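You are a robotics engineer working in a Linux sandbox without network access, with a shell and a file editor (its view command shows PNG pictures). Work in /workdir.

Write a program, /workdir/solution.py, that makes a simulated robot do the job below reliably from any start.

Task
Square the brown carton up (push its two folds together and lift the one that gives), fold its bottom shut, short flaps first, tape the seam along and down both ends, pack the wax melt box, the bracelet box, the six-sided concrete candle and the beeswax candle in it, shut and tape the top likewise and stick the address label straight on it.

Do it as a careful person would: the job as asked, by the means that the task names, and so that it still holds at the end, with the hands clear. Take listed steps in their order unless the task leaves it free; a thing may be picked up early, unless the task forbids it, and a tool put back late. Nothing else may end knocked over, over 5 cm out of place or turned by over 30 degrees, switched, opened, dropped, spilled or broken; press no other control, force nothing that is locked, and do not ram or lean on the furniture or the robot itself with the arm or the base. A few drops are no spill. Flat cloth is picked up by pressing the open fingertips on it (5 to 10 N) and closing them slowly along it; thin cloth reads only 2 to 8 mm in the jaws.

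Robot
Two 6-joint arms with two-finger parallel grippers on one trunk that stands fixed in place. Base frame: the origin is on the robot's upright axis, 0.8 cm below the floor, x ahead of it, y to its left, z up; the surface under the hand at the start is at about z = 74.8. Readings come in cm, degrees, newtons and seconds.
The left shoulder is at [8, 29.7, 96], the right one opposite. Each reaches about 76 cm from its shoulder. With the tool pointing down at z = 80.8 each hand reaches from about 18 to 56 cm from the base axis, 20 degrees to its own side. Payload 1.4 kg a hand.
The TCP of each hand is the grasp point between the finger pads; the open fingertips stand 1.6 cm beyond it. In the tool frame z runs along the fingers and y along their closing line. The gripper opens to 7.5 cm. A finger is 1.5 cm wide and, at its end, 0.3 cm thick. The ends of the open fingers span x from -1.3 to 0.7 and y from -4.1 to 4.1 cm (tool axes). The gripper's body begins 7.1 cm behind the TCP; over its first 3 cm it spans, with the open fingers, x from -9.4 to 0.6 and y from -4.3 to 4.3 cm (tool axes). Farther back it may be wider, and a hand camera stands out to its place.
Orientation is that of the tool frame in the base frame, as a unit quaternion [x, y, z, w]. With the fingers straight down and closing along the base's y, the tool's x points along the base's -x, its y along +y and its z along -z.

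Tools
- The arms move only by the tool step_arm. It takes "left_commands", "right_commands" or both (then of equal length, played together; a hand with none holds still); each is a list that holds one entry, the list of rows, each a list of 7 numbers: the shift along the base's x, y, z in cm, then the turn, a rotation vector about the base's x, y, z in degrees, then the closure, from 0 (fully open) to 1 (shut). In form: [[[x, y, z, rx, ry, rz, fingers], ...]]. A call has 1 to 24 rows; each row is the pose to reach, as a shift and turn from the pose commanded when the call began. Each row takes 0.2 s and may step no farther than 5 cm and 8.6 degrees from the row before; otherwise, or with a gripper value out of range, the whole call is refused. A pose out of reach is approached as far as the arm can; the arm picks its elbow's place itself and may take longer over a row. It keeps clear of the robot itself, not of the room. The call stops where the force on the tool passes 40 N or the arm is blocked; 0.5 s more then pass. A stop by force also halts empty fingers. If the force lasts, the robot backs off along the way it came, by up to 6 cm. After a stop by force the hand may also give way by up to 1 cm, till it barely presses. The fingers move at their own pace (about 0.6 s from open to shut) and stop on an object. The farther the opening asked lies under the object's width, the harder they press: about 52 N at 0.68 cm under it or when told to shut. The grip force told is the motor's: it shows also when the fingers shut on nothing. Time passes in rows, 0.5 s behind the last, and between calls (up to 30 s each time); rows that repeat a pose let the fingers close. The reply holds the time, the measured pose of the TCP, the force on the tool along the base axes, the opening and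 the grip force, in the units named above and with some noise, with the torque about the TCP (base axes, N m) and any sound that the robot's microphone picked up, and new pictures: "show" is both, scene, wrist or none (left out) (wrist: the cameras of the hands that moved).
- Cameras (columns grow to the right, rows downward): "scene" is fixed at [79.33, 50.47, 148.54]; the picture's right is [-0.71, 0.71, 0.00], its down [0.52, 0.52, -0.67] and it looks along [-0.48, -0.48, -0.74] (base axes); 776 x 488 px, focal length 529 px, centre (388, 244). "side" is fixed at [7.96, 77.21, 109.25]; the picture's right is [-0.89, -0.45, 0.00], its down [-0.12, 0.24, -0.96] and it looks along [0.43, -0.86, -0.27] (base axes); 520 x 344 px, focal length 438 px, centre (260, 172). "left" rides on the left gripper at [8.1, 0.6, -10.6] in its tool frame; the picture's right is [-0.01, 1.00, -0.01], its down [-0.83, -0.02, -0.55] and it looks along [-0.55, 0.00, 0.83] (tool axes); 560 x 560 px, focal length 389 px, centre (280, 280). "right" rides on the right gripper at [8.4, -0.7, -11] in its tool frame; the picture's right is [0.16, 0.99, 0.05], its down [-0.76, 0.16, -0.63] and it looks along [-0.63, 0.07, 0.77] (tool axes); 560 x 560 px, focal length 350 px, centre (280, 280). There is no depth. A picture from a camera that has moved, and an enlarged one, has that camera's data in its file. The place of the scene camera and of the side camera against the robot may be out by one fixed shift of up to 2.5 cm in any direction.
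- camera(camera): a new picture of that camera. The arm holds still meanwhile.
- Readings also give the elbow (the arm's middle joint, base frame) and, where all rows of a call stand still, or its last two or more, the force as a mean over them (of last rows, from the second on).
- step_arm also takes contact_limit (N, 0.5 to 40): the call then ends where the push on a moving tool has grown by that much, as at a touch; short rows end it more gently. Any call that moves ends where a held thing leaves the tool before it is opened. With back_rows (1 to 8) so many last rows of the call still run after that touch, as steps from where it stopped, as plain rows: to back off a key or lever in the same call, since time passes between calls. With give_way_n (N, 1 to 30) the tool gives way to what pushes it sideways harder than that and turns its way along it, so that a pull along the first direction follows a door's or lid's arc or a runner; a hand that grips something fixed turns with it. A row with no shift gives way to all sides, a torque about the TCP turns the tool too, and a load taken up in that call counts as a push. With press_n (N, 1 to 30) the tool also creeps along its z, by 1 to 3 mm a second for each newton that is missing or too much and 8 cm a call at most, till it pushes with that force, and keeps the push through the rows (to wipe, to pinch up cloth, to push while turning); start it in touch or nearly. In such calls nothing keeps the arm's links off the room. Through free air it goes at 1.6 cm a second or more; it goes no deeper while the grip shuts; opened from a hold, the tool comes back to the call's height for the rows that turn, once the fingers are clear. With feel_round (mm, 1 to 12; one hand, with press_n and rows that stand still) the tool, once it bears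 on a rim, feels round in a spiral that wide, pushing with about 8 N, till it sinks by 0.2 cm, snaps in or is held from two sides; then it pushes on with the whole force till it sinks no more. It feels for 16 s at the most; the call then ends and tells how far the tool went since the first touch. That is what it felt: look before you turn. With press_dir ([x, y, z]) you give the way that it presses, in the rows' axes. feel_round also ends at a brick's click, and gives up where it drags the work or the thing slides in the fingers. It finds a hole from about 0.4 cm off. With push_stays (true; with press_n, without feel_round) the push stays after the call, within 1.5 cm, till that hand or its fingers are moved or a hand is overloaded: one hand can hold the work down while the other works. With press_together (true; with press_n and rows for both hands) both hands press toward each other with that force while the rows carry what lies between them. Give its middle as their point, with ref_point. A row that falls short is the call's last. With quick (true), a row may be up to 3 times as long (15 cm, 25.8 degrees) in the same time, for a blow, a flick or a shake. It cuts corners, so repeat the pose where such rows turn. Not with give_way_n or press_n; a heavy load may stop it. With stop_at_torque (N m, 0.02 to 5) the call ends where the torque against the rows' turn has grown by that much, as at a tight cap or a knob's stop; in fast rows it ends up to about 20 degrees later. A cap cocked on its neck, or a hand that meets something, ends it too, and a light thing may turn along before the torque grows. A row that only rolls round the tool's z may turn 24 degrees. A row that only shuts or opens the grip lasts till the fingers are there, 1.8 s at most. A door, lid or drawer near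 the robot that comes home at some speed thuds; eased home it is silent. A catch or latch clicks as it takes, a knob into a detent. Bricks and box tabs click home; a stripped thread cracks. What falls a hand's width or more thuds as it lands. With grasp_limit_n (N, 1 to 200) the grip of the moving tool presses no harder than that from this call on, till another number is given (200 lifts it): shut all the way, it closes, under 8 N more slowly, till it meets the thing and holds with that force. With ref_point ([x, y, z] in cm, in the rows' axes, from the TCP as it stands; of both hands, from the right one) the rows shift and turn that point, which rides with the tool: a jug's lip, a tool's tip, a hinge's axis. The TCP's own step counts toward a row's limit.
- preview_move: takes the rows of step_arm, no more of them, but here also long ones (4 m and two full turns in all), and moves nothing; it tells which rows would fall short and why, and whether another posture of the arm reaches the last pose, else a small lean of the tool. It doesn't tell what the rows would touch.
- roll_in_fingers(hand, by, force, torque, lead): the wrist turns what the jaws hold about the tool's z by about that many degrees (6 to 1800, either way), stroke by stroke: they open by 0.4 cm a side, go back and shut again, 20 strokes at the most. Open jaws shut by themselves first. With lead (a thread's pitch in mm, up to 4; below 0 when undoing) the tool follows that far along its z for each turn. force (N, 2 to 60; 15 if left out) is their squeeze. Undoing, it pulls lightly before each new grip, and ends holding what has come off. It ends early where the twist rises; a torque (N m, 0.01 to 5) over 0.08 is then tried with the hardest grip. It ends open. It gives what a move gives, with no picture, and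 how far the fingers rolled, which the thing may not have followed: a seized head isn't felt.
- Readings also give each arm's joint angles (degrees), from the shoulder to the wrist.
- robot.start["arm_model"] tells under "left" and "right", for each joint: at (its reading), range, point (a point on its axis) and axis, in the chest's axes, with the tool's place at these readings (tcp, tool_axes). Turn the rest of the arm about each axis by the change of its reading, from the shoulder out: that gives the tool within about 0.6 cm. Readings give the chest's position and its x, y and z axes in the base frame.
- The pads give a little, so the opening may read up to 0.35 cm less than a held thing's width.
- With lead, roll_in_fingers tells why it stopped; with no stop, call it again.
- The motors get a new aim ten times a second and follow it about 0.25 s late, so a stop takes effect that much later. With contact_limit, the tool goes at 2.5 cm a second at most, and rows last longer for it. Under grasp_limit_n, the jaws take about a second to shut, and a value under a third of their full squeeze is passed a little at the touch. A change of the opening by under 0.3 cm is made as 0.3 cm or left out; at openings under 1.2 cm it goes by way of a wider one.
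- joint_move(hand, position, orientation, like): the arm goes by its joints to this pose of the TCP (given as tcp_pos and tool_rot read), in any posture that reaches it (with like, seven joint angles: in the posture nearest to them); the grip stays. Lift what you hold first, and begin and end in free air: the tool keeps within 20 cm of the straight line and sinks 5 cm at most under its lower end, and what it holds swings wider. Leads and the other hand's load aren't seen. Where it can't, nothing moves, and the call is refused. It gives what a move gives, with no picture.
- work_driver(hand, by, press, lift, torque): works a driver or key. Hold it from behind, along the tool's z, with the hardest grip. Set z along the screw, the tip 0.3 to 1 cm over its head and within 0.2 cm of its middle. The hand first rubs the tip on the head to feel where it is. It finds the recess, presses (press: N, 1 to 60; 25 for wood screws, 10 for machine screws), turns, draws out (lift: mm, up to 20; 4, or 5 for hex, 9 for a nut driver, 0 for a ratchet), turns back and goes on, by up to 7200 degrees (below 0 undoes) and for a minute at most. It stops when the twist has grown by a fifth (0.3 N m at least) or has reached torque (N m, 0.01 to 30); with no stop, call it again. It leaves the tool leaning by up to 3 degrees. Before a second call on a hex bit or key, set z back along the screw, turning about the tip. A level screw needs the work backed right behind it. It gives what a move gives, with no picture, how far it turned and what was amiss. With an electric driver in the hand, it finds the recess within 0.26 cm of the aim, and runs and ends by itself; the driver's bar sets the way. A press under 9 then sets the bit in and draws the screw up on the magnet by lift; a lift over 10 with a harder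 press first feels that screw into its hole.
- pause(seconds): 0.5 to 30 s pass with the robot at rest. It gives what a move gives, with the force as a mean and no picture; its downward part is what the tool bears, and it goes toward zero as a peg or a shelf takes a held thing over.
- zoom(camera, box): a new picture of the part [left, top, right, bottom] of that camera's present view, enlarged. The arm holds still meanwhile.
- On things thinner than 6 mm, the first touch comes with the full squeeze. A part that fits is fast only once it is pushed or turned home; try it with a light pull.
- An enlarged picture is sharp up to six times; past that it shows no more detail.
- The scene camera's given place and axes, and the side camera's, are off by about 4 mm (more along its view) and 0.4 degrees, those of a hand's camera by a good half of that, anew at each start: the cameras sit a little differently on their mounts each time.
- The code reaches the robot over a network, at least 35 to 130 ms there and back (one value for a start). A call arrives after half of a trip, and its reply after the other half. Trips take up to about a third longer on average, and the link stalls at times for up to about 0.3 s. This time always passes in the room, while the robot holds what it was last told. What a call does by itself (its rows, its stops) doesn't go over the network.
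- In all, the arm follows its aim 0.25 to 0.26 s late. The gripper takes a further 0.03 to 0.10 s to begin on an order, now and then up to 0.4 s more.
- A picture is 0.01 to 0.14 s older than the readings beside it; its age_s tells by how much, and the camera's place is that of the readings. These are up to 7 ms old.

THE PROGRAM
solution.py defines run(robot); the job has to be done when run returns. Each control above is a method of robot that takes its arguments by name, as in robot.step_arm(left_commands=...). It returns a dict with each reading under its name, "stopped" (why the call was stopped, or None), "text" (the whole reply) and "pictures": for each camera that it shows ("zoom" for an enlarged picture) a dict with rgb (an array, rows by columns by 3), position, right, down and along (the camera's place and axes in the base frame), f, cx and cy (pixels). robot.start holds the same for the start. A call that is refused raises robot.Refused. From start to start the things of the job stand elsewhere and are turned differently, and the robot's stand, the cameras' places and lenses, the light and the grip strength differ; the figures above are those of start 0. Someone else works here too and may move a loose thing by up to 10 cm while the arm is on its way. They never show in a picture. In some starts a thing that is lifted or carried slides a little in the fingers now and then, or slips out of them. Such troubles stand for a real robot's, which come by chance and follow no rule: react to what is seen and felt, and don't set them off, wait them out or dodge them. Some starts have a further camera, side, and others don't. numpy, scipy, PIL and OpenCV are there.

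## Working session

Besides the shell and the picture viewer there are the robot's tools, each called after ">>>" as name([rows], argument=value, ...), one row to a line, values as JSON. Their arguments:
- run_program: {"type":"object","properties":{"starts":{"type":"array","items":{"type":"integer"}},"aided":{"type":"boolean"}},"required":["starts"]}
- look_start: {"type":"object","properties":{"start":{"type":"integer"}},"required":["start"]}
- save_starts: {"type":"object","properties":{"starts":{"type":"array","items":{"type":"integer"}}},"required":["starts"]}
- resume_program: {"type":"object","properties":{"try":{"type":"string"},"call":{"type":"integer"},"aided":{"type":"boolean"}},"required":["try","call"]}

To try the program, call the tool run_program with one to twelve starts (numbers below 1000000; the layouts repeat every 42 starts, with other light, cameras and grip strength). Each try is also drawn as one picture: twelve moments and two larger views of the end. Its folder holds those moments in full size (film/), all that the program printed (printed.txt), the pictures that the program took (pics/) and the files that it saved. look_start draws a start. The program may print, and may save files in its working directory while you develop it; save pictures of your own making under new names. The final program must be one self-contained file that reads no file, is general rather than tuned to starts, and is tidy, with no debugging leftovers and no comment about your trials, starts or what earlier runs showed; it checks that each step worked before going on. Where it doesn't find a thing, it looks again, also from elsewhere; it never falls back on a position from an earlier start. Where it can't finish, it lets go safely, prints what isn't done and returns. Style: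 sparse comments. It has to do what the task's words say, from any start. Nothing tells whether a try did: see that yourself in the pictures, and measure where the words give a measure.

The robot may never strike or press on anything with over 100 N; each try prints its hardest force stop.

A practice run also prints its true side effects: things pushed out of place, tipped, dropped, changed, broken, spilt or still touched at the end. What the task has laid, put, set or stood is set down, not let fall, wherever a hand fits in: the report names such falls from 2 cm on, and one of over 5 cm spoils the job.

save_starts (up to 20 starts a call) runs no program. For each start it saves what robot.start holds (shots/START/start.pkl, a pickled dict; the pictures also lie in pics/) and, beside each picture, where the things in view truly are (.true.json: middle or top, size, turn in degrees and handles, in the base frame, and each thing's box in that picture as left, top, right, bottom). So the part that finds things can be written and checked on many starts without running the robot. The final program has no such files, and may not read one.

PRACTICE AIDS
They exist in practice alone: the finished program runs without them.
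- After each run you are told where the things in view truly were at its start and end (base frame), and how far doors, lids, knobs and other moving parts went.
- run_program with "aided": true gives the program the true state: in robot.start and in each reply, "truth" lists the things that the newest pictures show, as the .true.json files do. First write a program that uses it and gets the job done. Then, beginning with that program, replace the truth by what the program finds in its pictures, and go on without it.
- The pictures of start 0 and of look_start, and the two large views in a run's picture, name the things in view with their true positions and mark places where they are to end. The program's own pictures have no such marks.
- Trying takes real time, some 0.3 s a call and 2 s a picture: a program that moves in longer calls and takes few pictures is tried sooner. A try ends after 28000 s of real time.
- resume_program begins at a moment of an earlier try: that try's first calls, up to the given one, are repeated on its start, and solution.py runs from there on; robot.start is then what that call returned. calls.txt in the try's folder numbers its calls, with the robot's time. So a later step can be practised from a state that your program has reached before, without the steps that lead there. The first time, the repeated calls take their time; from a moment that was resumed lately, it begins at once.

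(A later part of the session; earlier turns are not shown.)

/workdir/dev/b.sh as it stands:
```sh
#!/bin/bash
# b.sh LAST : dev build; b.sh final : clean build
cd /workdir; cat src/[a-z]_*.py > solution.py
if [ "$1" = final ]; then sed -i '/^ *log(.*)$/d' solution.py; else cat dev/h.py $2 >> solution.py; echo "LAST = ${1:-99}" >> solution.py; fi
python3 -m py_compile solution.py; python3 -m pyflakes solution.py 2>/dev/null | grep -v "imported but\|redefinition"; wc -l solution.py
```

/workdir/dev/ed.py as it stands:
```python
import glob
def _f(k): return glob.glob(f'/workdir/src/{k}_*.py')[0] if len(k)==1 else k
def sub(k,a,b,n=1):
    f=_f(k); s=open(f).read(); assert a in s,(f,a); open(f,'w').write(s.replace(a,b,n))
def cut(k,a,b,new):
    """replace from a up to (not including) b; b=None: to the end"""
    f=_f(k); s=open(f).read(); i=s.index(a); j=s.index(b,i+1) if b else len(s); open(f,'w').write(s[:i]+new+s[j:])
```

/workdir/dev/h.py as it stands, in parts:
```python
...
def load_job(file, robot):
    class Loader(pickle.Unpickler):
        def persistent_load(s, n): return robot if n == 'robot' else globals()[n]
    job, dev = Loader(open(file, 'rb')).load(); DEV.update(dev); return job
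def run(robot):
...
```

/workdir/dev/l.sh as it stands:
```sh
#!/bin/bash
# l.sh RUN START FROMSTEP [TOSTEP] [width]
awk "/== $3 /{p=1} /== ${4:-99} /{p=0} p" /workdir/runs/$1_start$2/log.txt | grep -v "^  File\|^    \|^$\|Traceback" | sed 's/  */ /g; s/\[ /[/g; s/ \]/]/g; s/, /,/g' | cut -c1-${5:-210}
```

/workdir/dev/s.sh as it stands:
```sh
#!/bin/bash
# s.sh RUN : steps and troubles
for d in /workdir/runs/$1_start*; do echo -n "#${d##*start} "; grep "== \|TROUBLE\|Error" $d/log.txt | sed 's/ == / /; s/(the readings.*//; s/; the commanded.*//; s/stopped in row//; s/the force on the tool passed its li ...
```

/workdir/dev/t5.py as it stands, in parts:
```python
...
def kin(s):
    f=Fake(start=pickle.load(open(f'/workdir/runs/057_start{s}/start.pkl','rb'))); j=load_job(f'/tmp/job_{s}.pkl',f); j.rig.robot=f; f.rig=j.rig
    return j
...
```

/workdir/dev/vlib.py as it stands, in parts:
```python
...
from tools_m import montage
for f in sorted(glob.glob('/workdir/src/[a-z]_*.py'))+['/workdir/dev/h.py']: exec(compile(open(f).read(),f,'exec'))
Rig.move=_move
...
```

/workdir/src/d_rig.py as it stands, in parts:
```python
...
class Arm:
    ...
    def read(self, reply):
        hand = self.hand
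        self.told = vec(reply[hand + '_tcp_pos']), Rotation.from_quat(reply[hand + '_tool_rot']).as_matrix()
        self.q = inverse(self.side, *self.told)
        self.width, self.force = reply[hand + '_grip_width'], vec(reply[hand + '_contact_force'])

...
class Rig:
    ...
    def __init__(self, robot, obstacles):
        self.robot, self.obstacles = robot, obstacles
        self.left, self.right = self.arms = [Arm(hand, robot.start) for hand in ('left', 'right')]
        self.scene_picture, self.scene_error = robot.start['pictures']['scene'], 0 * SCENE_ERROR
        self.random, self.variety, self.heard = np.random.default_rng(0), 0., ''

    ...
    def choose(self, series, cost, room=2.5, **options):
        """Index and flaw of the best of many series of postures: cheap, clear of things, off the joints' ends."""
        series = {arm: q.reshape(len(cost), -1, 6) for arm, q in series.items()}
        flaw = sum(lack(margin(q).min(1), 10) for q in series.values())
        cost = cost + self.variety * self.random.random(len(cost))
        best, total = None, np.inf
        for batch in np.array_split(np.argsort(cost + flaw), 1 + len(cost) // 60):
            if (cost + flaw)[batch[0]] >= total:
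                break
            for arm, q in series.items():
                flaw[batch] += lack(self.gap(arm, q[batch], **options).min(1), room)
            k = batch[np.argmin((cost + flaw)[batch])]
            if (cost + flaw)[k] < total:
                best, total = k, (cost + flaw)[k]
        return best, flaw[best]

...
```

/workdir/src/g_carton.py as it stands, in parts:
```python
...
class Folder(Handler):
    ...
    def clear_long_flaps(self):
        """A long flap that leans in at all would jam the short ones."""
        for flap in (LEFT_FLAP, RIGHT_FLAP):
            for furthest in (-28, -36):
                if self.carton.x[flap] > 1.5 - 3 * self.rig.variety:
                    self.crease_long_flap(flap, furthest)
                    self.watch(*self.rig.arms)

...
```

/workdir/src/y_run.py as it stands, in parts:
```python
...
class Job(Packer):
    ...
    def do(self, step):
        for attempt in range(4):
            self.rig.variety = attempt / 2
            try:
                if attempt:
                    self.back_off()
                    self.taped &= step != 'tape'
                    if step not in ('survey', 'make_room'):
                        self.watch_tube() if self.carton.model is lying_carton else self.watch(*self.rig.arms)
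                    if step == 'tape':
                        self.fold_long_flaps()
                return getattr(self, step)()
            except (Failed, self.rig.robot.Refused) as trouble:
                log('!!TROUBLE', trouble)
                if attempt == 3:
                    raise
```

```bash
cd /workdir; python3 - <<'E'
exec(open('/workdir/dev/ed.py').read())
sub('d',"self.random, self.variety, self.heard = np.random.default_rng(0), 0., ''","self.random, self.attempt, self.heard = np.random.default_rng(0), 0, ''")
sub('d',"self.variety * self.random.random(len(cost))","self.random.uniform(0, self.attempt / 2, len(cost))")
sub('g',"1.5 - 3 * self.rig.variety","1.5 * (1 - self.rig.attempt)")
sub('y',"self.rig.variety = attempt / 2","self.rig.attempt = attempt")
sub('/workdir/dev/t5.py',"j.rig.robot=f;","j.rig.robot=f; j.rig.attempt=0;")
sub('/workdir/dev/h.py',"DEV.update(dev); return job","DEV.update(dev); job.rig.attempt = 0; return job")
E
python3 dev/t5.py 4 12 16 2>&1 | grep -v "^pack\|^side\|^strip\|^coax" | cut -c1-200
```

```text
## 4 [ 32.47  -1.16  73.52 -21.33   2.1 ]
site [ 42.    10.    73.52 -90.  ] flaw 0.0 cost 0.7 [50. 39. 39. 34.] [52. 46. 21. 10. 19. 18.]
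site [40.   -1.   73.52 90.  ] flaw 0.0 cost 0.2 [38. 36. 38.] [39. 38. 42. 25.  9.]
site [48.   -3.   73.52 30.  ] flaw 0.0 cost 0.2 [32. 12. 34.] [55. 43. 14. 26. 29. 26. 15. 14. 14. 14. 13.  9. 16.]
  ! tape 64 {'l': 27} gap 0.7
  ! roll 49 {'r': 23} gap 0.1
  ! roll 49 {'r': 27} gap -1.1
sounds ['ripriprip', 'ripripripripriprip', 'ripriprip']
site [42.   10.   73.52 70.  ] flaw 0.2 cost 1.2 [50. 17. 48. 17. 14. 40.  8.] [41. 10. 54. 35. 25.]
site [50.   -2.   73.52 33.  ] flaw 0.0 cost 0.4 [28. 12. 48.] [59. 41. 21. 25. 32. 30. 14. 15. 15. 14. 12.  9. 27.]
  ! tape 64 {'l': 25} gap 0.7
  ! roll 49 {'r': 22} gap -0.2
  ! roll 49 {'r': 27} gap -1.2
sounds ['ripriprip', 'ripripripripriprip', 'ripriprip']
label 0.006962688878627369 35.0 12.0 1.0 2.8 [24. 20. 21. 23. 16. 23.] [4.   4.   4.   0.88 3.46 4.  ]
press 0.0692127177513061 35.0 -70.0 0.0 [26. 37. 40.]
stuck 0.6 [-1.  -3.1 11.3] 0.0
stuck 0.6 [-1.  -3.1 11.3] 0.0
press 0.0 35.0 -80.0 0.0 [25. 37. 40.]
12 877
## 12 [  50.82   17.15   73.75 -124.32    2.1 ]
site [ 42.    10.    73.75 -90.  ] flaw 0.0 cost 0.7 [46. 38. 38. 30.] [51. 47. 23. 11. 19. 18.]
site [41.   -1.   73.75 85.  ] flaw 0.0 cost 0.2 [32. 31. 37.] [40. 37. 40. 28. 12.]
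site [48.   -3.   73.75 30.  ] flaw 0.0 cost 0.2 [32. 12. 33.] [54. 43. 13. 27. 30. 27. 15. 15. 15. 15. 14. 10. 14.]
  ! tape 64 {'l': 27} gap 0.7
  ! roll 49 {'r': 23} gap 0.1
  ! roll 49 {'r': 28} gap -1.1
sounds ['ripriprip', 'ripripripripriprip', 'ripriprip']
site [41.   12.   73.75 70.  ] flaw 0.0 cost 1.3 [47. 12. 46. 23. 13. 36.  9.] [38. 10. 51. 34. 23.]
site [50.   -3.   73.75 33.  ] flaw 0.1 cost 0.4 [30.  9. 46.] [61. 41. 21. 24. 33. 32. 15. 15. 15. 15. 14. 12. 25.]
  ! tape 64 {'l': 28} gap 0.7
  ! roll 49 {'r': 22} gap -0.3
  ! roll 49 {'r': 27} gap -1.2
sounds ['ripriprip', 'ripripripripriprip', 'ripriprip']
label 0.11966919746595331 45.0 12.0 1.0 2.8 [13.  9. 10. 13.  8. 13.] [4.   4.   4.   0.79 3.36 4.  ]
press 0.10139017963856253 40.0 -70.0 0.0 [36. 46. 48.]
stuck 0.6 [-1.  -3.1 11.3] 0.0
stuck 0.6 [-1.  -3.1 11.3] 0.0
press 0.0 35.0 -40.0 0.0 [12. 25. 28.]
10 844
## 16 [ 39.73   3.53  74.59 -77.19   2.1 ]
site [ 44.     8.    74.59 -90.  ] flaw 0.1 cost 0.7 [48. 38. 38. 34.] [51. 46. 15.  9. 17. 15.]
site [40.    0.   74.59 85.  ] flaw 0.0 cost 0.2 [33. 33. 39.] [42. 39. 41. 30. 10.]
site [47.   -3.   74.59 30.  ] flaw 0.0 cost 0.1 [31. 12. 35.] [56. 43. 15. 27. 31. 28. 15. 15. 15. 15. 14. 10. 15.]
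  ! tape 64 {'l': 26} gap 0.7
  ! roll 49 {'r': 24} gap 0.2
  ! roll 49 {'r': 28} gap -1.0
sounds ['ripriprip', 'ripripripripriprip', 'ripriprip']
site [42.   10.   74.59 65.  ] flaw 0.4 cost 1.1 [48.  7. 43. 24. 11. 35.  8.] [39.  8. 50. 39. 28.]
site [49.   -2.   74.59 33.  ] flaw 0.0 cost 0.3 [27. 12. 49.] [60. 42. 24. 26. 34. 31. 15. 15. 15. 15. 12.  9. 27.]
  ! tape 64 {'l': 25} gap 0.7
  ! roll 49 {'r': 23} gap -0.2
  ! roll 49 {'r': 27} gap -1.2
sounds ['ripriprip', 'ripripripripriprip', 'ripriprip']
label 0.0 40.0 12.0 1.0 2.8 [26. 22. 23. 19. 12. 19.] [4.   4.   4.   0.83 3.47 4.  ]
press 0.10646800501472704 35.0 -70.0 0.0 [28. 39. 42.]
stuck 0.6 [-1.  -3.1 11.3] 0.0
stuck 0.6 [-1.  -3.1 11.3] 0.0
press 0.0 35.0 -70.0 0.0 [28. 39. 42.]
12 898
```

```bash
cd /workdir; dev/b.sh
```

```text
2159 solution.py
```

>>> run_program(starts=[0,2,5,8,20,21,22,23], aided=true)

```text
start 0: the program ran to its end; ended at 1194 s after 570 calls; force stops 0; side effects: none; picture: runs/074_start0/film.png
truly, at the start (base frame, cm): brown carton middle [42.5, 2.2, 75.0], turned -105.0 degrees; wax melt box middle [27.2, 27.2, 76.1], turned -126.0 degrees; brown carton inside top [37.9, 3.4, 82.6], turned -105.0 degrees; bracelet box middle [52.2, 29.0, 76.2], turned 141.0 degrees; six-sided concrete candle middle [38.9, 31.5, 77.0], turned 159.0 degrees; beeswax candle middle [33.1, 36.9, 78.6], turned -90.0 degrees; address label middle [43.3, -48.4, 82.3], turned -105.0 degrees; brown carton back bottom flap middle [29.7, -9.9, 75.9], turned to 0.0 degrees (shut 90.0, open 0.0); brown carton right bottom flap middle [29.3, -12.9, 75.2], turned to -0.0 degrees (shut 90.0, open 0.0); brown carton back wall middle [38.6, -12.3, 75.9], turned to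 178.0 degrees (shut 90.0, open 0.0); brown carton front bottom flap middle [33.7, 4.5, 75.0], turned to 0.0 degrees (shut 90.0, open 0.0); brown carton left bottom flap middle [34.8, 7.4, 75.6], turned to 0.0 degrees (shut 90.0, open 0.0); brown carton left wall middle [43.3, 5.1, 75.6], turned to 2.0 degrees (shut 90.0, open 0.0); brown carton back top flap middle [47.4, -14.7, 75.9], turned to 0.0 degrees (shut 90.0, open 0.0); brown carton front top flap middle [51.3, -0.2, 75.0], turned to 0.0 degrees (shut 90.0, open 0.0); brown carton left top flap middle [51.7, 2.8, 75.6], turned to 0.0 degrees (shut 90.0, open 0.0)
truly, at the end (base frame, cm): brown carton middle [40.5, 9.0, 80.3], turned 43.0 degrees; wax melt box middle [50.5, 7.9, 76.8], turned -136.0 degrees; brown carton inside top [45.7, 3.4, 75.6], turned 43.0 degrees; bracelet box middle [50.1, 8.3, 79.5], turned 45.0 degrees; six-sided concrete candle middle [41.2, -1.4, 77.7], turned 128.0 degrees; beeswax candle middle [44.5, 3.8, 79.0], turned -48.0 degrees; address label middle [46.4, 0.4, 85.8], turned -47.0 degrees; red tape gun middle [25.3, -48.8, 77.7], turned -106.0 degrees; label feeder middle [45.8, -49.1, 78.5], turned -105.0 degrees; brown carton front top flap middle [43.1, 6.2, 85.6], turned to 90.2 degrees (shut 90.0, open 0.0)
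truly, parts that move: brown carton back bottom flap turns from 90 (shut) to 0 (open) degrees: 0 at the start, -11.8 to 90.5 on the way, 90 at the end; brown carton right bottom flap turns from 90 (shut) to 0 (open) degrees: -0 at the start, -0 to 157.1 on the way, 89.7 at the end; brown carton back wall turns from 90 (shut) to 0 (open) degrees: 178 at the start, 50.3 to 178 on the way, 92.6 at the end; brown carton front bottom flap turns from 90 (shut) to 0 (open) degrees: 0 at the start, -1.8 to 90.4 on the way, 90 at the end; brown carton left bottom flap turns from 90 (shut) to 0 (open) degrees: 0 at the start, 0 to 147.1 on the way, 89.7 at the end; brown carton left wall turns from 90 (shut) to 0 (open) degrees: 2 at the start, 2 to 129.7 on the way, 87.4 at the end; brown carton back top flap turns from 90 (shut) to 0 (open) degrees: 0 at the start, -6.9 to 90.3 on the way, 90.3 at the end; brown carton front top flap turns from 90 (shut) to 0 (open) degrees: 0 at the start, -2.6 to 90.3 on the way, 90.2 at the end
cpu 67 s, 347 MB

start 2: the program ran to its end; ended at 608 s after 291 calls; force stops 0; side effects: none; picture: runs/074_start2/film.png
truly, at the start (base frame, cm): brown carton middle [47.5, 6.8, 74.3], turned -91.0 degrees; wax melt box middle [50.8, 45.7, 75.5], turned -172.0 degrees; brown carton inside top [42.8, 7.0, 82.0], turned -91.0 degrees; bracelet box middle [61.2, 30.7, 75.7], turned -45.0 degrees; six-sided concrete candle middle [49.0, 27.1, 76.3], turned 179.0 degrees; beeswax candle middle [38.6, 22.5, 78.0], turned 14.0 degrees; address label middle [51.1, -45.8, 81.6], turned -73.0 degrees; brown carton back bottom flap middle [38.0, -7.9, 75.2], turned to 0.0 degrees (shut 90.0, open 0.0); brown carton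 right bottom flap middle [38.3, -10.9, 74.6], turned to -0.0 degrees (shut 90.0, open 0.0); brown carton front bottom flap middle [38.4, 7.1, 74.3], turned to 0.0 degrees (shut 90.0, open 0.0); brown carton left bottom flap middle [38.8, 10.1, 75.0], turned to 0.0 degrees (shut 90.0, open 0.0); brown carton back wall middle [47.1, -8.1, 75.2], turned to 178.0 degrees (shut 90.0, open 0.0); brown carton right wall middle [47.0, -11.2, 74.6], turned to 2.0 degrees (shut 90.0, open 0.0); brown carton left wall middle [47.6, 9.8, 75.0], turned to 2.0 degrees (shut 90.0, open 0.0); brown carton back top flap middle [56.3, -8.4, 75.2], turned to 0.0 degrees (shut 90.0, open 0.0); brown carton right top flap middle [55.8, -11.4, 74.6], turned to -0.0 degrees (shut 90.0, open 0.0)
truly, at the end (base frame, cm): brown carton middle [60.8, 19.1, 87.0], turned -178.0 degrees; wax melt box middle [50.8, 45.7, 75.5], turned -172.0 degrees; brown carton inside top [61.1, 11.4, 91.7], turned -178.0 degrees; bracelet box middle [61.2, 30.7, 75.7], turned -45.0 degrees; six-sided concrete candle middle [40.2, 25.7, 76.3], turned 180.0 degrees; beeswax candle middle [40.2, 35.8, 78.0], turned 45.0 degrees; address label middle [51.1, -45.8, 81.6], turned -73.0 degrees; brown carton back wall middle [61.1, 3.7, 87.0], turned to 91.1 degrees (shut 90.0, open 0.0); brown carton back bottom flap middle [60.9, 7.5, 92.3], turned to 90.4 degrees (shut 90.0, open 0.0); brown carton right bottom flap middle [54.1, 11.1, 91.8], turned to 92.5 degrees (shut 90.0, open 0.0); brown carton back top flap middle [61.1, 3.6, 77.9], turned to -1.4 degrees (shut 90.0, open 0.0); brown carton right wall middle [50.3, 11.0, 87.0], turned to 88.9 degrees (shut 90.0, open 0.0); brown carton left bottom flap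 middle [67.8, 11.7, 91.8], turned to 92.1 degrees (shut 90.0, open 0.0); brown carton front bottom flap middle [60.9, 15.2, 92.3], turned to 90.4 degrees (shut 90.0, open 0.0); brown carton left wall middle [71.6, 11.8, 87.0], turned to 88.9 degrees (shut 90.0, open 0.0); brown carton right top flap middle [50.3, 11.0, 78.3], turned to -0.0 degrees (shut 90.0, open 0.0)
truly, parts that move: brown carton back bottom flap turns from 90 (shut) to 0 (open) degrees: 0 at the start, -11.4 to 91 on the way, 90.4 at the end; brown carton right bottom flap turns from 90 (shut) to 0 (open) degrees: -0 at the start, -0 to 153.7 on the way, 92.5 at the end; brown carton front bottom flap turns from 90 (shut) to 0 (open) degrees: 0 at the start, -2.1 to 90.6 on the way, 90.4 at the end; brown carton left bottom flap turns from 90 (shut) to 0 (open) degrees: 0 at the start, 0 to 149.6 on the way, 92.1 at the end; brown carton back wall turns from 90 (shut) to 0 (open) degrees: 178 at the start, 49.7 to 178 on the way, 91.1 at the end; brown carton right wall turns from 90 (shut) to 0 (open) degrees: 2 at the start, 2 to 130.3 on the way, 88.9 at the end; brown carton left wall turns from 90 (shut) to 0 (open) degrees: 2 at the start, 2 to 130.3 on the way, 88.9 at the end; brown carton back top flap turns from 90 (shut) to 0 (open) degrees: 0 at the start, -11 to 13.1 on the way, -1.4 at the end
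FAILED 8 open_top Failed('the carton is not in the fingers')
cpu 65 s, 360 MB

start 5: the program ran to its end; ended at 670 s after 323 calls; force stops 0; side effects: none; picture: runs/074_start5/film.png
truly, at the start (base frame, cm): brown carton middle [37.4, 10.6, 74.8], turned -70.0 degrees; wax melt box middle [58.1, 46.6, 76.0], turned 171.0 degrees; brown carton inside top [33.0, 8.9, 82.4], turned -70.0 degrees; bracelet box middle [38.8, 35.9, 76.2], turned 9.0 degrees; six-sided concrete candle middle [35.8, 49.9, 76.9], turned -63.0 degrees; beeswax candle middle [28.9, 29.8, 78.7], turned -63.0 degrees; address label middle [57.2, -42.5, 82.1], turned -85.0 degrees; brown carton back bottom flap middle [34.0, -6.7, 75.7], turned to 0.0 degrees (shut 90.0, open 0.0); brown carton front bottom flap middle [28.8, 7.4, 74.8], turned to 0.0 degrees (shut 90.0, open 0.0); brown carton right bottom flap middle [35.4, -9.4, 75.0], turned to -0.0 degrees (shut 90.0, open 0.0); brown carton left bottom flap middle [28.1, 10.4, 75.4], turned to 0.0 degrees (shut 90.0, open 0.0); brown carton back wall middle [42.6, -3.5, 75.7], turned to 178.0 degrees (shut 90.0, open 0.0); brown carton right wall middle [43.6, -6.3, 75.0], turned to 2.0 degrees (shut 90.0, open 0.0); brown carton left wall middle [36.3, 13.4, 75.4], turned to 2.0 degrees (shut 90.0, open 0.0); brown carton back top flap middle [51.2, -0.3, 75.7], turned to 0.0 degrees (shut 90.0, open 0.0); brown carton front top flap middle [46.0, 13.7, 74.8], turned to 0.0 degrees (shut 90.0, open 0.0)
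truly, at the end (base frame, cm): brown carton middle [39.1, 27.3, 85.5], turned -21.0 degrees; wax melt box middle [58.1, 46.6, 76.0], turned 171.0 degrees; brown carton inside top [47.9, 28.9, 85.4], turned -21.0 degrees; bracelet box middle [40.8, 39.4, 76.2], turned 14.0 degrees; six-sided concrete candle middle [35.8, 49.9, 76.9], turned -63.0 degrees; beeswax candle middle [28.9, 29.8, 78.7], turned -63.0 degrees; address label middle [57.2, -42.5, 82.1], turned -85.0 degrees; brown carton right top flap middle [43.4, 16.7, 94.5], turned to 25.9 degrees (shut 90.0, open 0.0); brown carton right wall middle [46.4, 24.5, 96.1], turned to 89.3 degrees (shut 90.0, open 0.0); brown carton front top flap middle [35.8, 18.8, 85.5], turned to 0.2 degrees (shut 90.0, open 0.0); brown carton right bottom flap middle [48.1, 29.0, 92.3], turned to 91.9 degrees (shut 90.0, open 0.0); brown carton front bottom flap middle [44.5, 30.9, 85.4], turned to 90.4 degrees (shut 90.0, open 0.0); brown carton back top flap middle [50.2, 13.3, 85.4], turned to 0.3 degrees (shut 90.0, open 0.0); brown carton back wall middle [53.4, 21.8, 85.4], turned to 90.7 degrees (shut 90.0, open 0.0); brown carton back bottom flap middle [51.8, 28.1, 85.5], turned to 90.4 degrees (shut 90.0, open 0.0); brown carton left bottom flap middle [47.9, 29.1, 78.6], turned to 92.0 degrees (shut 90.0, open 0.0)
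truly, parts that move: brown carton back bottom flap turns from 90 (shut) to 0 (open) degrees: 0 at the start, -12.4 to 91.2 on the way, 90.4 at the end; brown carton front bottom flap turns from 90 (shut) to 0 (open) degrees: 0 at the start, -0.2 to 90.7 on the way, 90.4 at the end; brown carton right bottom flap turns from 90 (shut) to 0 (open) degrees: -0 at the start, -0 to 154.8 on the way, 91.9 at the end; brown carton left bottom flap turns from 90 (shut) to 0 (open) degrees: 0 at the start, 0 to 149.5 on the way, 92 at the end; brown carton back wall turns from 90 (shut) to 0 (open) degrees: 178 at the start, 47.2 to 178 on the way, 90.7 at the end; brown carton right wall turns from 90 (shut) to 0 (open) degrees: 2 at the start, 2 to 132.8 on the way, 89.3 at the end; brown carton left wall turns from 90 (shut) to 0 (open) degrees: 2 at the start, 2 to 132.8 on the way, 89.3 at the end; brown carton back top flap turns from 90 (shut) to 0 (open) degrees: 0 at the start, -1.4 to 7.5 on the way, 0.3 at the end
FAILED 8 open_top Failed('the carton is not standing as it should')
cpu 77 s, 347 MB

start 8: the program ran to its end; ended at 1142 s after 554 calls; force stops 0; side effects: none; picture: runs/074_start8/film.png
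truly, at the start (base frame, cm): brown carton middle [48.3, 11.8, 75.0], turned -90.0 degrees; wax melt box middle [50.5, 42.8, 76.1], turned -143.0 degrees; brown carton inside top [43.5, 11.7, 82.7], turned -90.0 degrees; bracelet box middle [42.1, 31.2, 76.3], turned 163.0 degrees; six-sided concrete candle middle [53.7, 30.1, 77.1], turned 91.0 degrees; beeswax candle middle [26.6, 33.5, 78.9], turned 109.0 degrees; address label middle [56.5, -45.3, 82.3], turned -107.0 degrees; brown carton back bottom flap middle [39.2, -3.3, 75.9], turned to 0.0 degrees (shut 90.0, open 0.0); brown carton right bottom flap middle [39.5, -6.3, 75.3], turned to -0.0 degrees (shut 90.0, open 0.0); brown carton left bottom flap middle [39.5, 14.8, 75.7], turned to 0.0 degrees (shut 90.0, open 0.0); brown carton front bottom flap middle [39.1, 11.7, 75.0], turned to 0.0 degrees (shut 90.0, open 0.0); brown carton back wall middle [48.3, -3.2, 75.9], turned to 178.0 degrees (shut 90.0, open 0.0); brown carton right wall middle [48.3, -6.3, 75.3], turned to 2.0 degrees (shut 90.0, open 0.0); brown carton left wall middle [48.3, 14.8, 75.7], turned to 2.0 degrees (shut 90.0, open 0.0); brown carton left top flap middle [57.0, 14.8, 75.7], turned to 0.0 degrees (shut 90.0, open 0.0); brown carton back top flap middle [57.4, -3.2, 75.9], turned to 0.0 degrees (shut 90.0, open 0.0)
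truly, at the end (base frame, cm): brown carton middle [43.5, 4.7, 80.3], turned 36.0 degrees; wax melt box middle [52.3, 2.0, 76.8], turned 36.0 degrees; brown carton inside top [48.0, -1.6, 75.6], turned 36.0 degrees; bracelet box middle [53.0, 2.0, 79.6], turned 35.0 degrees; six-sided concrete candle middle [42.8, -5.8, 77.8], turned 127.0 degrees; beeswax candle middle [46.8, -1.5, 79.4], turned -26.0 degrees; address label middle [48.3, -5.3, 85.8], turned -51.0 degrees
truly, parts that move: brown carton back bottom flap turns from 90 (shut) to 0 (open) degrees: 0 at the start, -12.4 to 91.1 on the way, 90 at the end; brown carton right bottom flap turns from 90 (shut) to 0 (open) degrees: -0 at the start, -0 to 152.9 on the way, 89.7 at the end; brown carton left bottom flap turns from 90 (shut) to 0 (open) degrees: 0 at the start, 0 to 152.7 on the way, 89.7 at the end; brown carton front bottom flap turns from 90 (shut) to 0 (open) degrees: 0 at the start, -2.1 to 90.7 on the way, 90 at the end; brown carton back wall turns from 90 (shut) to 0 (open) degrees: 178 at the start, 47.5 to 178 on the way, 90.6 at the end; brown carton right wall turns from 90 (shut) to 0 (open) degrees: 2 at the start, 2 to 132.5 on the way, 89.4 at the end; brown carton left wall turns from 90 (shut) to 0 (open) degrees: 2 at the start, 2 to 132.5 on the way, 89.4 at the end; brown carton left top flap turns from 90 (shut) to 0 (open) degrees: 0 at the start, -115.1 to 101 on the way, 90 at the end
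cpu 72 s, 346 MB

start 20: the program ran to its end; ended at 1125 s after 565 calls; force stops 0; side effects: none; picture: runs/074_start20/film.png
truly, at the start (base frame, cm): brown carton middle [47.9, 9.6, 73.8], turned -100.0 degrees; wax melt box middle [67.6, 2.8, 75.0], turned -102.0 degrees; brown carton inside top [43.3, 10.4, 81.5], turned -100.0 degrees; bracelet box middle [48.3, 33.5, 75.2], turned 40.0 degrees; six-sided concrete candle middle [59.9, 37.2, 75.9], turned -63.0 degrees; beeswax candle middle [39.4, 44.2, 77.6], turned 158.0 degrees; address label middle [45.0, -51.4, 81.1], turned -102.0 degrees; brown carton left bottom flap middle [39.8, 14.1, 74.4], turned to 0.0 degrees (shut 90.0, open 0.0); brown carton front bottom flap middle [38.9, 11.2, 73.8], turned to 0.0 degrees (shut 90.0, open 0.0); brown carton left wall middle [48.4, 12.6, 74.4], turned to 2.0 degrees (shut 90.0, open 0.0); label feeder middle [47.5, -52.0, 77.4], turned -102.0 degrees; red tape gun middle [45.3, -29.5, 76.5], turned 36.0 degrees; brown carton back bottom flap middle [36.3, -3.6, 74.7], turned to 0.0 degrees (shut 90.0, open 0.0); brown carton left top flap middle [57.0, 11.1, 74.4], turned to 0.0 degrees (shut 90.0, open 0.0); brown carton front top flap middle [56.9, 8.0, 73.8], turned to 0.0 degrees (shut 90.0, open 0.0); brown carton right bottom flap middle [36.2, -6.6, 74.0], turned to -0.0 degrees (shut 90.0, open 0.0)
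truly, at the end (base frame, cm): brown carton middle [44.2, 5.1, 79.1], turned 36.0 degrees; wax melt box middle [53.5, 2.2, 75.7], turned 36.0 degrees; brown carton inside top [48.7, -1.1, 74.4], turned 36.0 degrees; bracelet box middle [53.2, 2.6, 78.6], turned -144.0 degrees; six-sided concrete candle middle [43.5, -4.8, 76.6], turned -114.0 degrees; address label middle [49.5, -4.6, 84.6], turned -54.0 degrees; label feeder middle [47.5, -52.0, 77.4], turned -102.0 degrees; red tape gun middle [53.4, -36.4, 76.5], turned -17.0 degrees; brown carton left wall middle [40.3, -7.2, 79.1], turned to 88.2 degrees (shut 90.0, open 0.0); brown carton left top flap middle [43.3, -4.9, 84.0], turned to 90.0 degrees (shut 90.0, open 0.0)
truly, parts that move: brown carton left bottom flap turns from 90 (shut) to 0 (open) degrees: 0 at the start, 0 to 150.1 on the way, 89.7 at the end; brown carton front bottom flap turns from 90 (shut) to 0 (open) degrees: 0 at the start, -1.5 to 90.5 on the way, 90 at the end; brown carton left wall turns from 90 (shut) to 0 (open) degrees: 2 at the start, 2 to 131.5 on the way, 88.2 at the end; brown carton back bottom flap turns from 90 (shut) to 0 (open) degrees: 0 at the start, -12.3 to 90.7 on the way, 90 at the end; brown carton left top flap turns from 90 (shut) to 0 (open) degrees: 0 at the start, -112.4 to 101.4 on the way, 90 at the end; brown carton front top flap turns from 90 (shut) to 0 (open) degrees: 0 at the start, -1.5 to 90.3 on the way, 90.2 at the end; brown carton right bottom flap turns from 90 (shut) to 0 (open) degrees: -0 at the start, -0 to 152.7 on the way, 89.8 at the end; brown carton back wall turns from 90 (shut) to 0 (open) degrees: 178 at the start, 48.5 to 178 on the way, 91.8 at the end
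cpu 69 s, 347 MB

start 21: the program ran to its end; ended at 1315 s after 636 calls; force stops 0; side effects: none; picture: runs/074_start21/film.png
truly, at the start (base frame, cm): brown carton middle [32.7, 16.4, 73.7], turned -92.0 degrees; wax melt box middle [35.4, 31.9, 74.9], turned 161.0 degrees; brown carton inside top [28.0, 16.6, 81.3], turned -92.0 degrees; bracelet box middle [47.9, 40.3, 75.1], turned 161.0 degrees; six-sided concrete candle middle [37.5, 41.4, 75.5], turned -77.0 degrees; beeswax candle middle [56.3, 25.8, 77.1], turned 109.0 degrees; address label middle [41.4, -40.1, 81.0], turned -120.0 degrees; brown carton back wall middle [32.0, 1.4, 74.6], turned to 178.0 degrees (shut 90.0, open 0.0); brown carton back bottom flap middle [22.9, 1.8, 74.6], turned to 0.0 degrees (shut 90.0, open 0.0); brown carton right bottom flap middle [23.2, -1.2, 73.9], turned to -0.0 degrees (shut 90.0, open 0.0); brown carton right wall middle [31.9, -1.6, 73.9], turned to 2.0 degrees (shut 90.0, open 0.0); brown carton back top flap middle [41.2, 1.1, 74.6], turned to 0.0 degrees (shut 90.0, open 0.0); brown carton right top flap middle [40.6, -1.9, 73.9], turned to -0.0 degrees (shut 90.0, open 0.0); brown carton front bottom flap middle [23.5, 16.8, 73.7], turned to 0.0 degrees (shut 90.0, open 0.0); brown carton left bottom flap middle [24.1, 19.8, 74.3], turned to 0.0 degrees (shut 90.0, open 0.0); brown carton left wall middle [32.8, 19.4, 74.3], turned to 2.0 degrees (shut 90.0, open 0.0)
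truly, at the end (base frame, cm): brown carton middle [44.1, 6.2, 79.0], turned 35.0 degrees; wax melt box middle [53.0, 3.7, 75.6], turned 35.0 degrees; brown carton inside top [48.5, -0.1, 74.3], turned 35.0 degrees; bracelet box middle [52.9, 3.8, 78.5], turned 34.0 degrees; six-sided concrete candle middle [43.2, -4.2, 76.2], turned -119.0 degrees; beeswax candle middle [46.7, 0.2, 77.6], turned -30.0 degrees; address label middle [48.9, -3.9, 84.5], turned -56.0 degrees; label feeder middle [43.6, -41.4, 77.2], turned -120.0 degrees; red tape gun middle [57.5, -35.9, 76.4], turned -89.0 degrees; brown carton left wall middle [40.0, -6.0, 79.0], turned to 87.4 degrees (shut 90.0, open 0.0)
truly, parts that move: brown carton back wall turns from 90 (shut) to 0 (open) degrees: 178 at the start, 45 to 178 on the way, 92.6 at the end; brown carton back bottom flap turns from 90 (shut) to 0 (open) degrees: 0 at the start, -11.9 to 90.5 on the way, 90 at the end; brown carton right bottom flap turns from 90 (shut) to 0 (open) degrees: -0 at the start, -0 to 149.9 on the way, 89.7 at the end; brown carton right wall turns from 90 (shut) to 0 (open) degrees: 2 at the start, 2 to 135 on the way, 87.4 at the end; brown carton back top flap turns from 90 (shut) to 0 (open) degrees: 0 at the start, -1.5 to 90.3 on the way, 90.2 at the end; brown carton right top flap turns from 90 (shut) to 0 (open) degrees: -0 at the start, -104.7 to 95.1 on the way, 89.9 at the end; brown carton front bottom flap turns from 90 (shut) to 0 (open) degrees: 0 at the start, -8.4 to 90.4 on the way, 90 at the end; brown carton left bottom flap turns from 90 (shut) to 0 (open) degrees: 0 at the start, 0 to 152.7 on the way, 89.7 at the end
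cpu 83 s, 348 MB

start 22: the program ran to its end; ended at 1191 s after 560 calls; force stops 0; side effects: none; picture: runs/074_start22/film.png
truly, at the start (base frame, cm): brown carton middle [43.5, 17.3, 73.8], turned -2.0 degrees; wax melt box middle [36.0, 40.3, 74.9], turned 123.0 degrees; brown carton inside top [43.3, 12.6, 81.5], turned -2.0 degrees; bracelet box middle [62.1, 47.6, 75.1], turned 158.0 degrees; six-sided concrete candle middle [40.7, 58.5, 75.6], turned -95.0 degrees; beeswax candle middle [29.0, 30.7, 77.2], turned -48.0 degrees; address label middle [47.9, -39.2, 81.2], turned -58.0 degrees; brown carton left top flap middle [40.9, 26.2, 74.5], turned to 0.0 degrees (shut 90.0, open 0.0); brown carton left bottom flap middle [40.1, 8.7, 74.5], turned to 0.0 degrees (shut 90.0, open 0.0); brown carton front top flap middle [43.9, 26.5, 73.8], turned to 0.0 degrees (shut 90.0, open 0.0); brown carton left wall middle [40.5, 17.5, 74.5], turned to 2.0 degrees (shut 90.0, open 0.0); brown carton front bottom flap middle [43.1, 8.2, 73.8], turned to 0.0 degrees (shut 90.0, open 0.0); red tape gun middle [44.1, -15.7, 76.5], turned 55.0 degrees; brown carton back top flap middle [58.9, 25.8, 74.7], turned to 0.0 degrees (shut 90.0, open 0.0); brown carton back wall middle [58.5, 16.7, 74.7], turned to 178.0 degrees (shut 90.0, open 0.0); brown carton back bottom flap middle [58.1, 7.6, 74.7], turned to 0.0 degrees (shut 90.0, open 0.0)
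truly, at the end (base frame, cm): brown carton middle [44.2, 5.6, 79.1], turned 35.0 degrees; wax melt box middle [53.5, 2.8, 75.6], turned 35.0 degrees; brown carton inside top [48.6, -0.7, 74.4], turned 35.0 degrees; bracelet box middle [53.4, 3.4, 78.4], turned -145.0 degrees; six-sided concrete candle middle [42.7, -4.6, 76.4], turned -126.0 degrees; beeswax candle middle [47.3, -0.2, 77.7], turned -38.0 degrees; address label middle [49.3, -3.5, 84.6], turned -54.0 degrees; red tape gun middle [32.4, -32.5, 76.5], turned -74.0 degrees; label feeder middle [50.1, -37.8, 77.4], turned -58.0 degrees; brown carton left wall middle [40.0, -6.7, 79.1], turned to 88.1 degrees (shut 90.0, open 0.0); brown carton left top flap middle [43.1, -4.4, 84.1], turned to 90.0 degrees (shut 90.0, open 0.0)
truly, parts that move: brown carton left top flap turns from 90 (shut) to 0 (open) degrees: 0 at the start, -110.8 to 100.8 on the way, 90 at the end; brown carton left bottom flap turns from 90 (shut) to 0 (open) degrees: 0 at the start, 0 to 154.5 on the way, 89.7 at the end; brown carton front top flap turns from 90 (shut) to 0 (open) degrees: 0 at the start, -1.1 to 90.3 on the way, 90.2 at the end; brown carton left wall turns from 90 (shut) to 0 (open) degrees: 2 at the start, 2 to 130.3 on the way, 88.1 at the end; brown carton front bottom flap turns from 90 (shut) to 0 (open) degrees: 0 at the start, -1.9 to 90.5 on the way, 90 at the end; brown carton back top flap turns from 90 (shut) to 0 (open) degrees: 0 at the start, -2 to 90.3 on the way, 90.3 at the end; brown carton back wall turns from 90 (shut) to 0 (open) degrees: 178 at the start, 49.7 to 178 on the way, 91.9 at the end; brown carton back bottom flap turns from 90 (shut) to 0 (open) degrees: 0 at the start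, -13 to 90.6 on the way, 90 at the end
cpu 62 s, 359 MB

start 23: the program ran to its end; ended at 1235 s after 583 calls; force stops 0; side effects: none; picture: runs/074_start23/film.png
truly, at the start (base frame, cm): brown carton middle [37.3, 3.6, 75.2], turned -99.0 degrees; wax melt box middle [61.3, 12.8, 76.3], turned -77.0 degrees; brown carton inside top [32.6, 4.3, 82.8], turned -99.0 degrees; bracelet box middle [35.7, 40.9, 76.5], turned 148.0 degrees; six-sided concrete candle middle [30.7, 25.5, 77.1], turned -99.0 degrees; beeswax candle middle [53.5, 23.5, 78.7], turned 128.0 degrees; address label middle [44.6, -47.4, 82.5], turned -74.0 degrees; brown carton back bottom flap middle [25.9, -9.8, 76.1], turned to 0.0 degrees (shut 90.0, open 0.0); brown carton back wall middle [34.9, -11.2, 76.1], turned to 178.0 degrees (shut 90.0, open 0.0); brown carton front bottom flap middle [28.2, 5.0, 75.2], turned to 0.0 degrees (shut 90.0, open 0.0); brown carton left bottom flap middle [29.1, 7.9, 75.8], turned to 0.0 degrees (shut 90.0, open 0.0); brown carton back top flap middle [44.0, -12.6, 76.1], turned to 0.0 degrees (shut 90.0, open 0.0); brown carton left wall middle [37.7, 6.6, 75.8], turned to 2.0 degrees (shut 90.0, open 0.0); brown carton front top flap middle [46.3, 2.2, 75.2], turned to 0.0 degrees (shut 90.0, open 0.0); brown carton left top flap middle [46.4, 5.2, 75.8], turned to 0.0 degrees (shut 90.0, open 0.0); red tape gun middle [49.3, -25.7, 77.9], turned -8.0 degrees
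truly, at the end (base frame, cm): brown carton middle [44.5, 4.8, 80.5], turned 32.0 degrees; wax melt box middle [52.7, 1.7, 77.0], turned 32.0 degrees; brown carton inside top [48.5, -1.8, 75.8], turned 32.0 degrees; bracelet box middle [52.7, 2.0, 79.7], turned 32.0 degrees; six-sided concrete candle middle [43.2, -6.5, 77.8], turned -118.0 degrees; beeswax candle middle [46.9, -1.3, 79.3], turned 144.0 degrees; address label middle [48.6, -5.3, 86.0], turned -59.0 degrees; label feeder middle [47.1, -46.7, 78.7], turned -74.0 degrees; brown carton left wall middle [39.5, -7.4, 80.5], turned to 89.5 degrees (shut 90.0, open 0.0); brown carton left top flap middle [42.7, -5.3, 85.4], turned to 89.9 degrees (shut 90.0, open 0.0); red tape gun middle [62.8, -45.2, 77.9], turned -75.0 degrees
truly, parts that move: brown carton back bottom flap turns from 90 (shut) to 0 (open) degrees: 0 at the start, -11.8 to 90.7 on the way, 90 at the end; brown carton back wall turns from 90 (shut) to 0 (open) degrees: 178 at the start, 45 to 178 on the way, 90.5 at the end; brown carton front bottom flap turns from 90 (shut) to 0 (open) degrees: 0 at the start, 0 to 90.5 on the way, 90 at the end; brown carton left bottom flap turns from 90 (shut) to 0 (open) degrees: 0 at the start, 0 to 147.6 on the way, 89.7 at the end; brown carton back top flap turns from 90 (shut) to 0 (open) degrees: 0 at the start, 0 to 90.3 on the way, 90.2 at the end; brown carton left wall turns from 90 (shut) to 0 (open) degrees: 2 at the start, 2 to 135 on the way, 89.5 at the end; brown carton front top flap turns from 90 (shut) to 0 (open) degrees: 0 at the start, -0.9 to 90.3 on the way, 90.2 at the end; brown carton left top flap turns from 90 (shut) to 0 (open) degrees: 0 at the start, -104.2 to 95.8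 on the way, 89.9 at the end
cpu 68 s, 347 MB
```

```bash
cd /workdir; dev/s.sh 074 | sed 's/ [0-9]*:[0-9]*@[0-9]*s\( [0-9]*:[0-9]*@[0-9]*s\)*\( [0-9]*:[0-9]*@[0-9]*s\)/\2/g'
```

```text
#0 14:557@1159s 
#2 8:259@532s [264 544s !!TROUBLE the carton is not in the fingers] [275 570s !!TROUBLE the carton is not in the fingers] [281 578s !!TROUBLE the carton is not standing as it should] [291 608s !!TROUBLE the carton is not in the fingers] 
#20 14:551@1084s 
#21 0:0@0s [40 62s !!TROUBLE the carton was not found] 1:80@137s [87 149s !!TROUBLE  5 (left hand): the held thing left the tool] 14:622@1272s 
#22 14:546@1153s 
#23 14:569@1193s 
#5 8:287@597s [292 610s !!TROUBLE the carton is not in the fingers] [313 652s !!TROUBLE the carton is not standing as it should] [318 661s !!TROUBLE the carton is not standing as it should] [323 670s !!TROUBLE the carton is not standing as it should] 
#8 1:40@72s [47 87s !!TROUBLE the bracelet box is not in the fingers] [80 141s !!TROUBLE  6 (right hand): the held thing left the tool] [89 155s !!TROUBLE the tape gun is not in the fingers] 14:540@1100s 
```

```bash
cd /workdir; for s in 2 5 20; do dev/l.sh 074 $s 7 8 220 | grep -v "look:\|stand_by" | sed 's/ w0.0[0-9]//g; s/turn_over:[0-9]*//'; done; python3 dev/tabs.py 074_start0 074_start20 074_start22 074_start23
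```

```text
245 488s == 7 turn_over
245 488s side 0.002407433100845448 -8.0 14.0 204.0 [12. 15. 17. 17. 12. 12. 14. 13. 12. 11. 11. 11. 10.]
245 488s side 0.03931489263838636 -32.0 14.0 288.0 [9. 9. 9. 9. 21. 24. 13. 21. 30. 30. 30. 30. 25.]
246 493s  L[41. 5.5 83.2] F[1 1 4] m12 C[45.2,3.5,87.0] y-146 t90 w89/- B94,93,90,90 T1,-0,1,- 
247 497s  R[53.9 -13.8 83.1] F[-11 3 2] m8 C[45.2,3.5,87.0] y-146 t90 w-/91 B94,93,90,90 T-,-0,1,4 
248 500s  L[43.1 2.4 82.6] F[-4 6 3] m15 R[51.6 -10.6 81.8] F[11 -8 -4] m7 C[45.3,3.5,87.0] y-145 t90 w-/91 B94,93,90,90 T-,-0,1,4 
249 503s  L[43.5 7.4 82.5] F[-6 6 3] m12 R[45.1 -8.2 81.9] F[5 -7 -5] m21 C[46.2,7.4,87.0] y-173 t90 w-/91 B94,93,90,90 T-,-0,1,2 
250 507s  L[43.2 7.3 92.5] F[-2 5 -4] m12 R[45.5 -8.2 92.3] F[1 -6 -6] m24 C[45.9,7.6,96.8] y-170 t88 w-/91 B94,93,90,90 T-,-0,1,2 
251 512s  L[46.7 7.9 88.2] F[-8 5 2] m11 R[48.8 -7.6 88.] F[-2 -8 2] m13 C[49.5,8.1,92.6] y-171 t88 w-/91 B93,93,90,90 T-,-0,1,2 
252 515s  L[47.9 8.1 83.2] F[-8 4 4] m11 R[50.3 -7.3 82.7] F[-3 -8 3] m27 C[50.7,8.4,87.6] y-169 t89 w-/91 B93,93,90,90 T-,-0,1,2 
253 517s  L[47.4 11.6 83.6] F[-1 0 -1] m10 R[51.4 -10.8 83.6] F[0 2 -4] m25 C[50.8,8.3,87.0] y-171 t90 w-/91 B93,92,90,90 T-,-0,1,3 
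258 524s watch 0.27 [47.1 1.1 73.8 9.7 89.7 2. -12.2 -2.6 0.2 90.] ERR[-5. 0.4 -7.5] 1 C[50.8,8.3,87.0] y-171 t90 w89/91 B93,92,90,90 T-,-0,1,-
258 524s watch 0.36 [51.6 1. 73.8 8.4 90.1 -0.5 4.3 -3. -3.3 90.] ERR[-0.4 0.3 -7.5] -1 C[50.8,8.3,87.0] y-171 t90 w89/91 B93,92,90,90 T-,-0,1,-
258 524s watch 0.4 [51.6 0.9 73.8 8.6 89.9 -1.4 3.9 -1.5 -3. 90.] ERR[-0.4 0.2 -7.5] -0 C[50.8,8.3,87.0] y-171 t90 w89/91 B93,92,90,90 T-,-0,1,-
272 551s == 7 turn_over
272 551s side 0.015389466821412828 0.0 14.0 180.0 [9. 10. 12. 12. 15. 15. 13. 16. 14. 14. 14. 14. 11.]
272 551s side 0.01092674855017308 -32.0 20.0 336.0 [15. 15. 15. 15. 16. 20. 9. 17. 26. 28. 29. 29. 26.]
274 558s  L[41. 6.5 84.] F[0 1 3] m9 C[45.9,4.4,87.5] y-147 t90 w89/- B94,94,91,90 T1,0,0,- 
275 562s  R[53.8 -13. 84.4] F[-11 3 2] m15 C[45.9,4.4,87.5] y-147 t90 w-/91 B94,94,91,90 T-,0,0,1 
276 565s  L[43.3 3.3 83.5] F[-5 7 2] m10 R[51.7 -9.9 82.5] F[6 -7 -3] m13 C[46.2,4.4,87.5] y-148 t90 w-/91 B94,94,91,90 T-,0,0,1 
277 569s  L[39.4 7.2 83.5] F[-2 6 -2] m16 R[41.7 -8.4 82.8] F[3 -10 -2] m16 C[42.6,7.2,87.5] y-172 t89 w-/91 B94,94,90,90 T-,0,0,-0 
278 573s  L[39. 7.2 93.7] F[0 5 -5] m16 R[41.7 -8.3 93.3] F[0 -6 -5] m20 C[42.4,7.4,97.5] y-170 t88 w-/91 B94,93,90,90 T-,0,0,-0 
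279 578s  L[42.3 7.8 90.6] F[-6 10 9] m14 R[45.5 -7.5 90.4] F[-5 -15 10] m9 C[45.2,8.2,86.5] y15 t91 w-/91 B-,93,90,90 T1,0,0,-0 
280 580s  L[43. 8.1 85.5] F[-7 6 9] m14 R[46.8 -7.3 84.1] F[-4 -10 4] m28 C[47.2,8.7,85.5] y-72 t91 w-/91 B93,93,90,90 T1,-,0,-0 
281 583s  L[43.5 11.6 84.3] F[0 -2 -4] m11 R[47.6 -10.8 84.3] F[-1 1 -4] m26 C[47.6,8.7,85.5] y-73 t91 w89/91 B93,93,90,90 T1,-,0,-0 
286 589s watch 0.23 [43.6 0.4 74.7 15.2 88.6 1.9 0.5 7.8 -2.6 90.] ERR[-5.9 -0.8 -5.2] -2 C[47.6,8.7,85.5] y-73 t91 w-/91 B-,93,90,90 T1,0,0,-0
286 589s watch 0.34 [47.3 1.2 74.7 18.1 90.8 34.2 -3. 3.7 -35.1 90.] ERR[-2.8 -0.2 -5.2] 1 C[47.6,8.7,85.5] y-73 t91 w-/91 B-,93,90,90 T1,0,0,-0
286 589s watch 0.32 [47.2 1.7 74.7 18.7 90.5 14.7 -3.4 3.1 -36.5 90.] ERR[-2.9 0.3 -5.2] 2 C[47.6,8.7,85.5] y-73 t91 w-/91 B-,93,90,90 T1,0,0,-0
265 515s == 7 turn_over
265 515s side 0.0 -8.0 14.0 192.0 [11. 11. 12. 12. 16. 15. 17. 16. 15. 14. 14. 14. 12.]
265 515s side 0.0 -32.0 20.0 300.0 [15. 15. 15. 15. 16. 22. 11. 18. 27. 29. 29. 29. 29.]
266 521s  L[40. 5.1 82.8] F[-2 2 4] m7 C[45.9,4.1,86.5] y-145 t90 w88/- B92,92,90,90 T1,-0,0,- 
267 526s  R[53.5 -13.8 82.8] F[-12 3 1] m15 C[45.9,4.1,86.5] y-145 t90 w-/92 B92,92,90,90 T-,-0,0,1 
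268 530s  L[42.7 2.3 82.4] F[-6 6 4] m11 R[51.3 -10.7 81.5] F[5 -5 -1] m13 C[46.1,4.0,86.5] y-146 t90 w-/92 B92,92,90,90 T-,-0,0,1 
269 533s  L[39.6 7.3 82.4] F[1 6 -1] m16 R[41.6 -8.2 81.6] F[6 -8 -5] m16 C[43.4,7.9,86.5] y-172 t90 w-/92 B92,92,90,90 T-,-0,0,0 
270 537s  L[39.4 7.3 92.3] F[-1 4 -4] m15 R[41.8 -8.3 92.2] F[2 -5 -4] m22 C[41.7,7.8,87.9] y6 t92 w-/92 B91,91,90,90 T-,-0,0,0 
271 542s  L[42.8 7.8 88.] F[-7 4 2] m14 R[45.5 -7.7 87.8] F[-6 -5 1] m11 C[44.3,8.2,83.6] y7 t91 w-/92 B91,91,90,90 T-,-0,0,0 
272 545s  L[44. 8.1 82.7] F[-6 5 4] m14 R[46.4 -7.4 82.7] F[-3 -7 3] m29 C[43.2,8.1,79.1] y6 t90 w-/92 B91,90,90,90 T-,-0,0,0 
273 547s  L[43.6 11.6 83.3] F[-3 -2 -1] m12 R[47.6 -10.9 83.4] F[-1 1 -4] m29 C[43.4,8.1,79.1] y6 t90 w-/92 B90,90,90,90 T-,-0,0,0 
278 553s watch 0.61 [43.5 0. 73.5 6. 91.1 0.9 1.4 -0.8 0.4 90.] ERR[-0.9 -0.4 0.1] 0 C[43.4,8.1,79.1] y6 t90 w88/92 B90,-,90,- T1,-0,0,0
```

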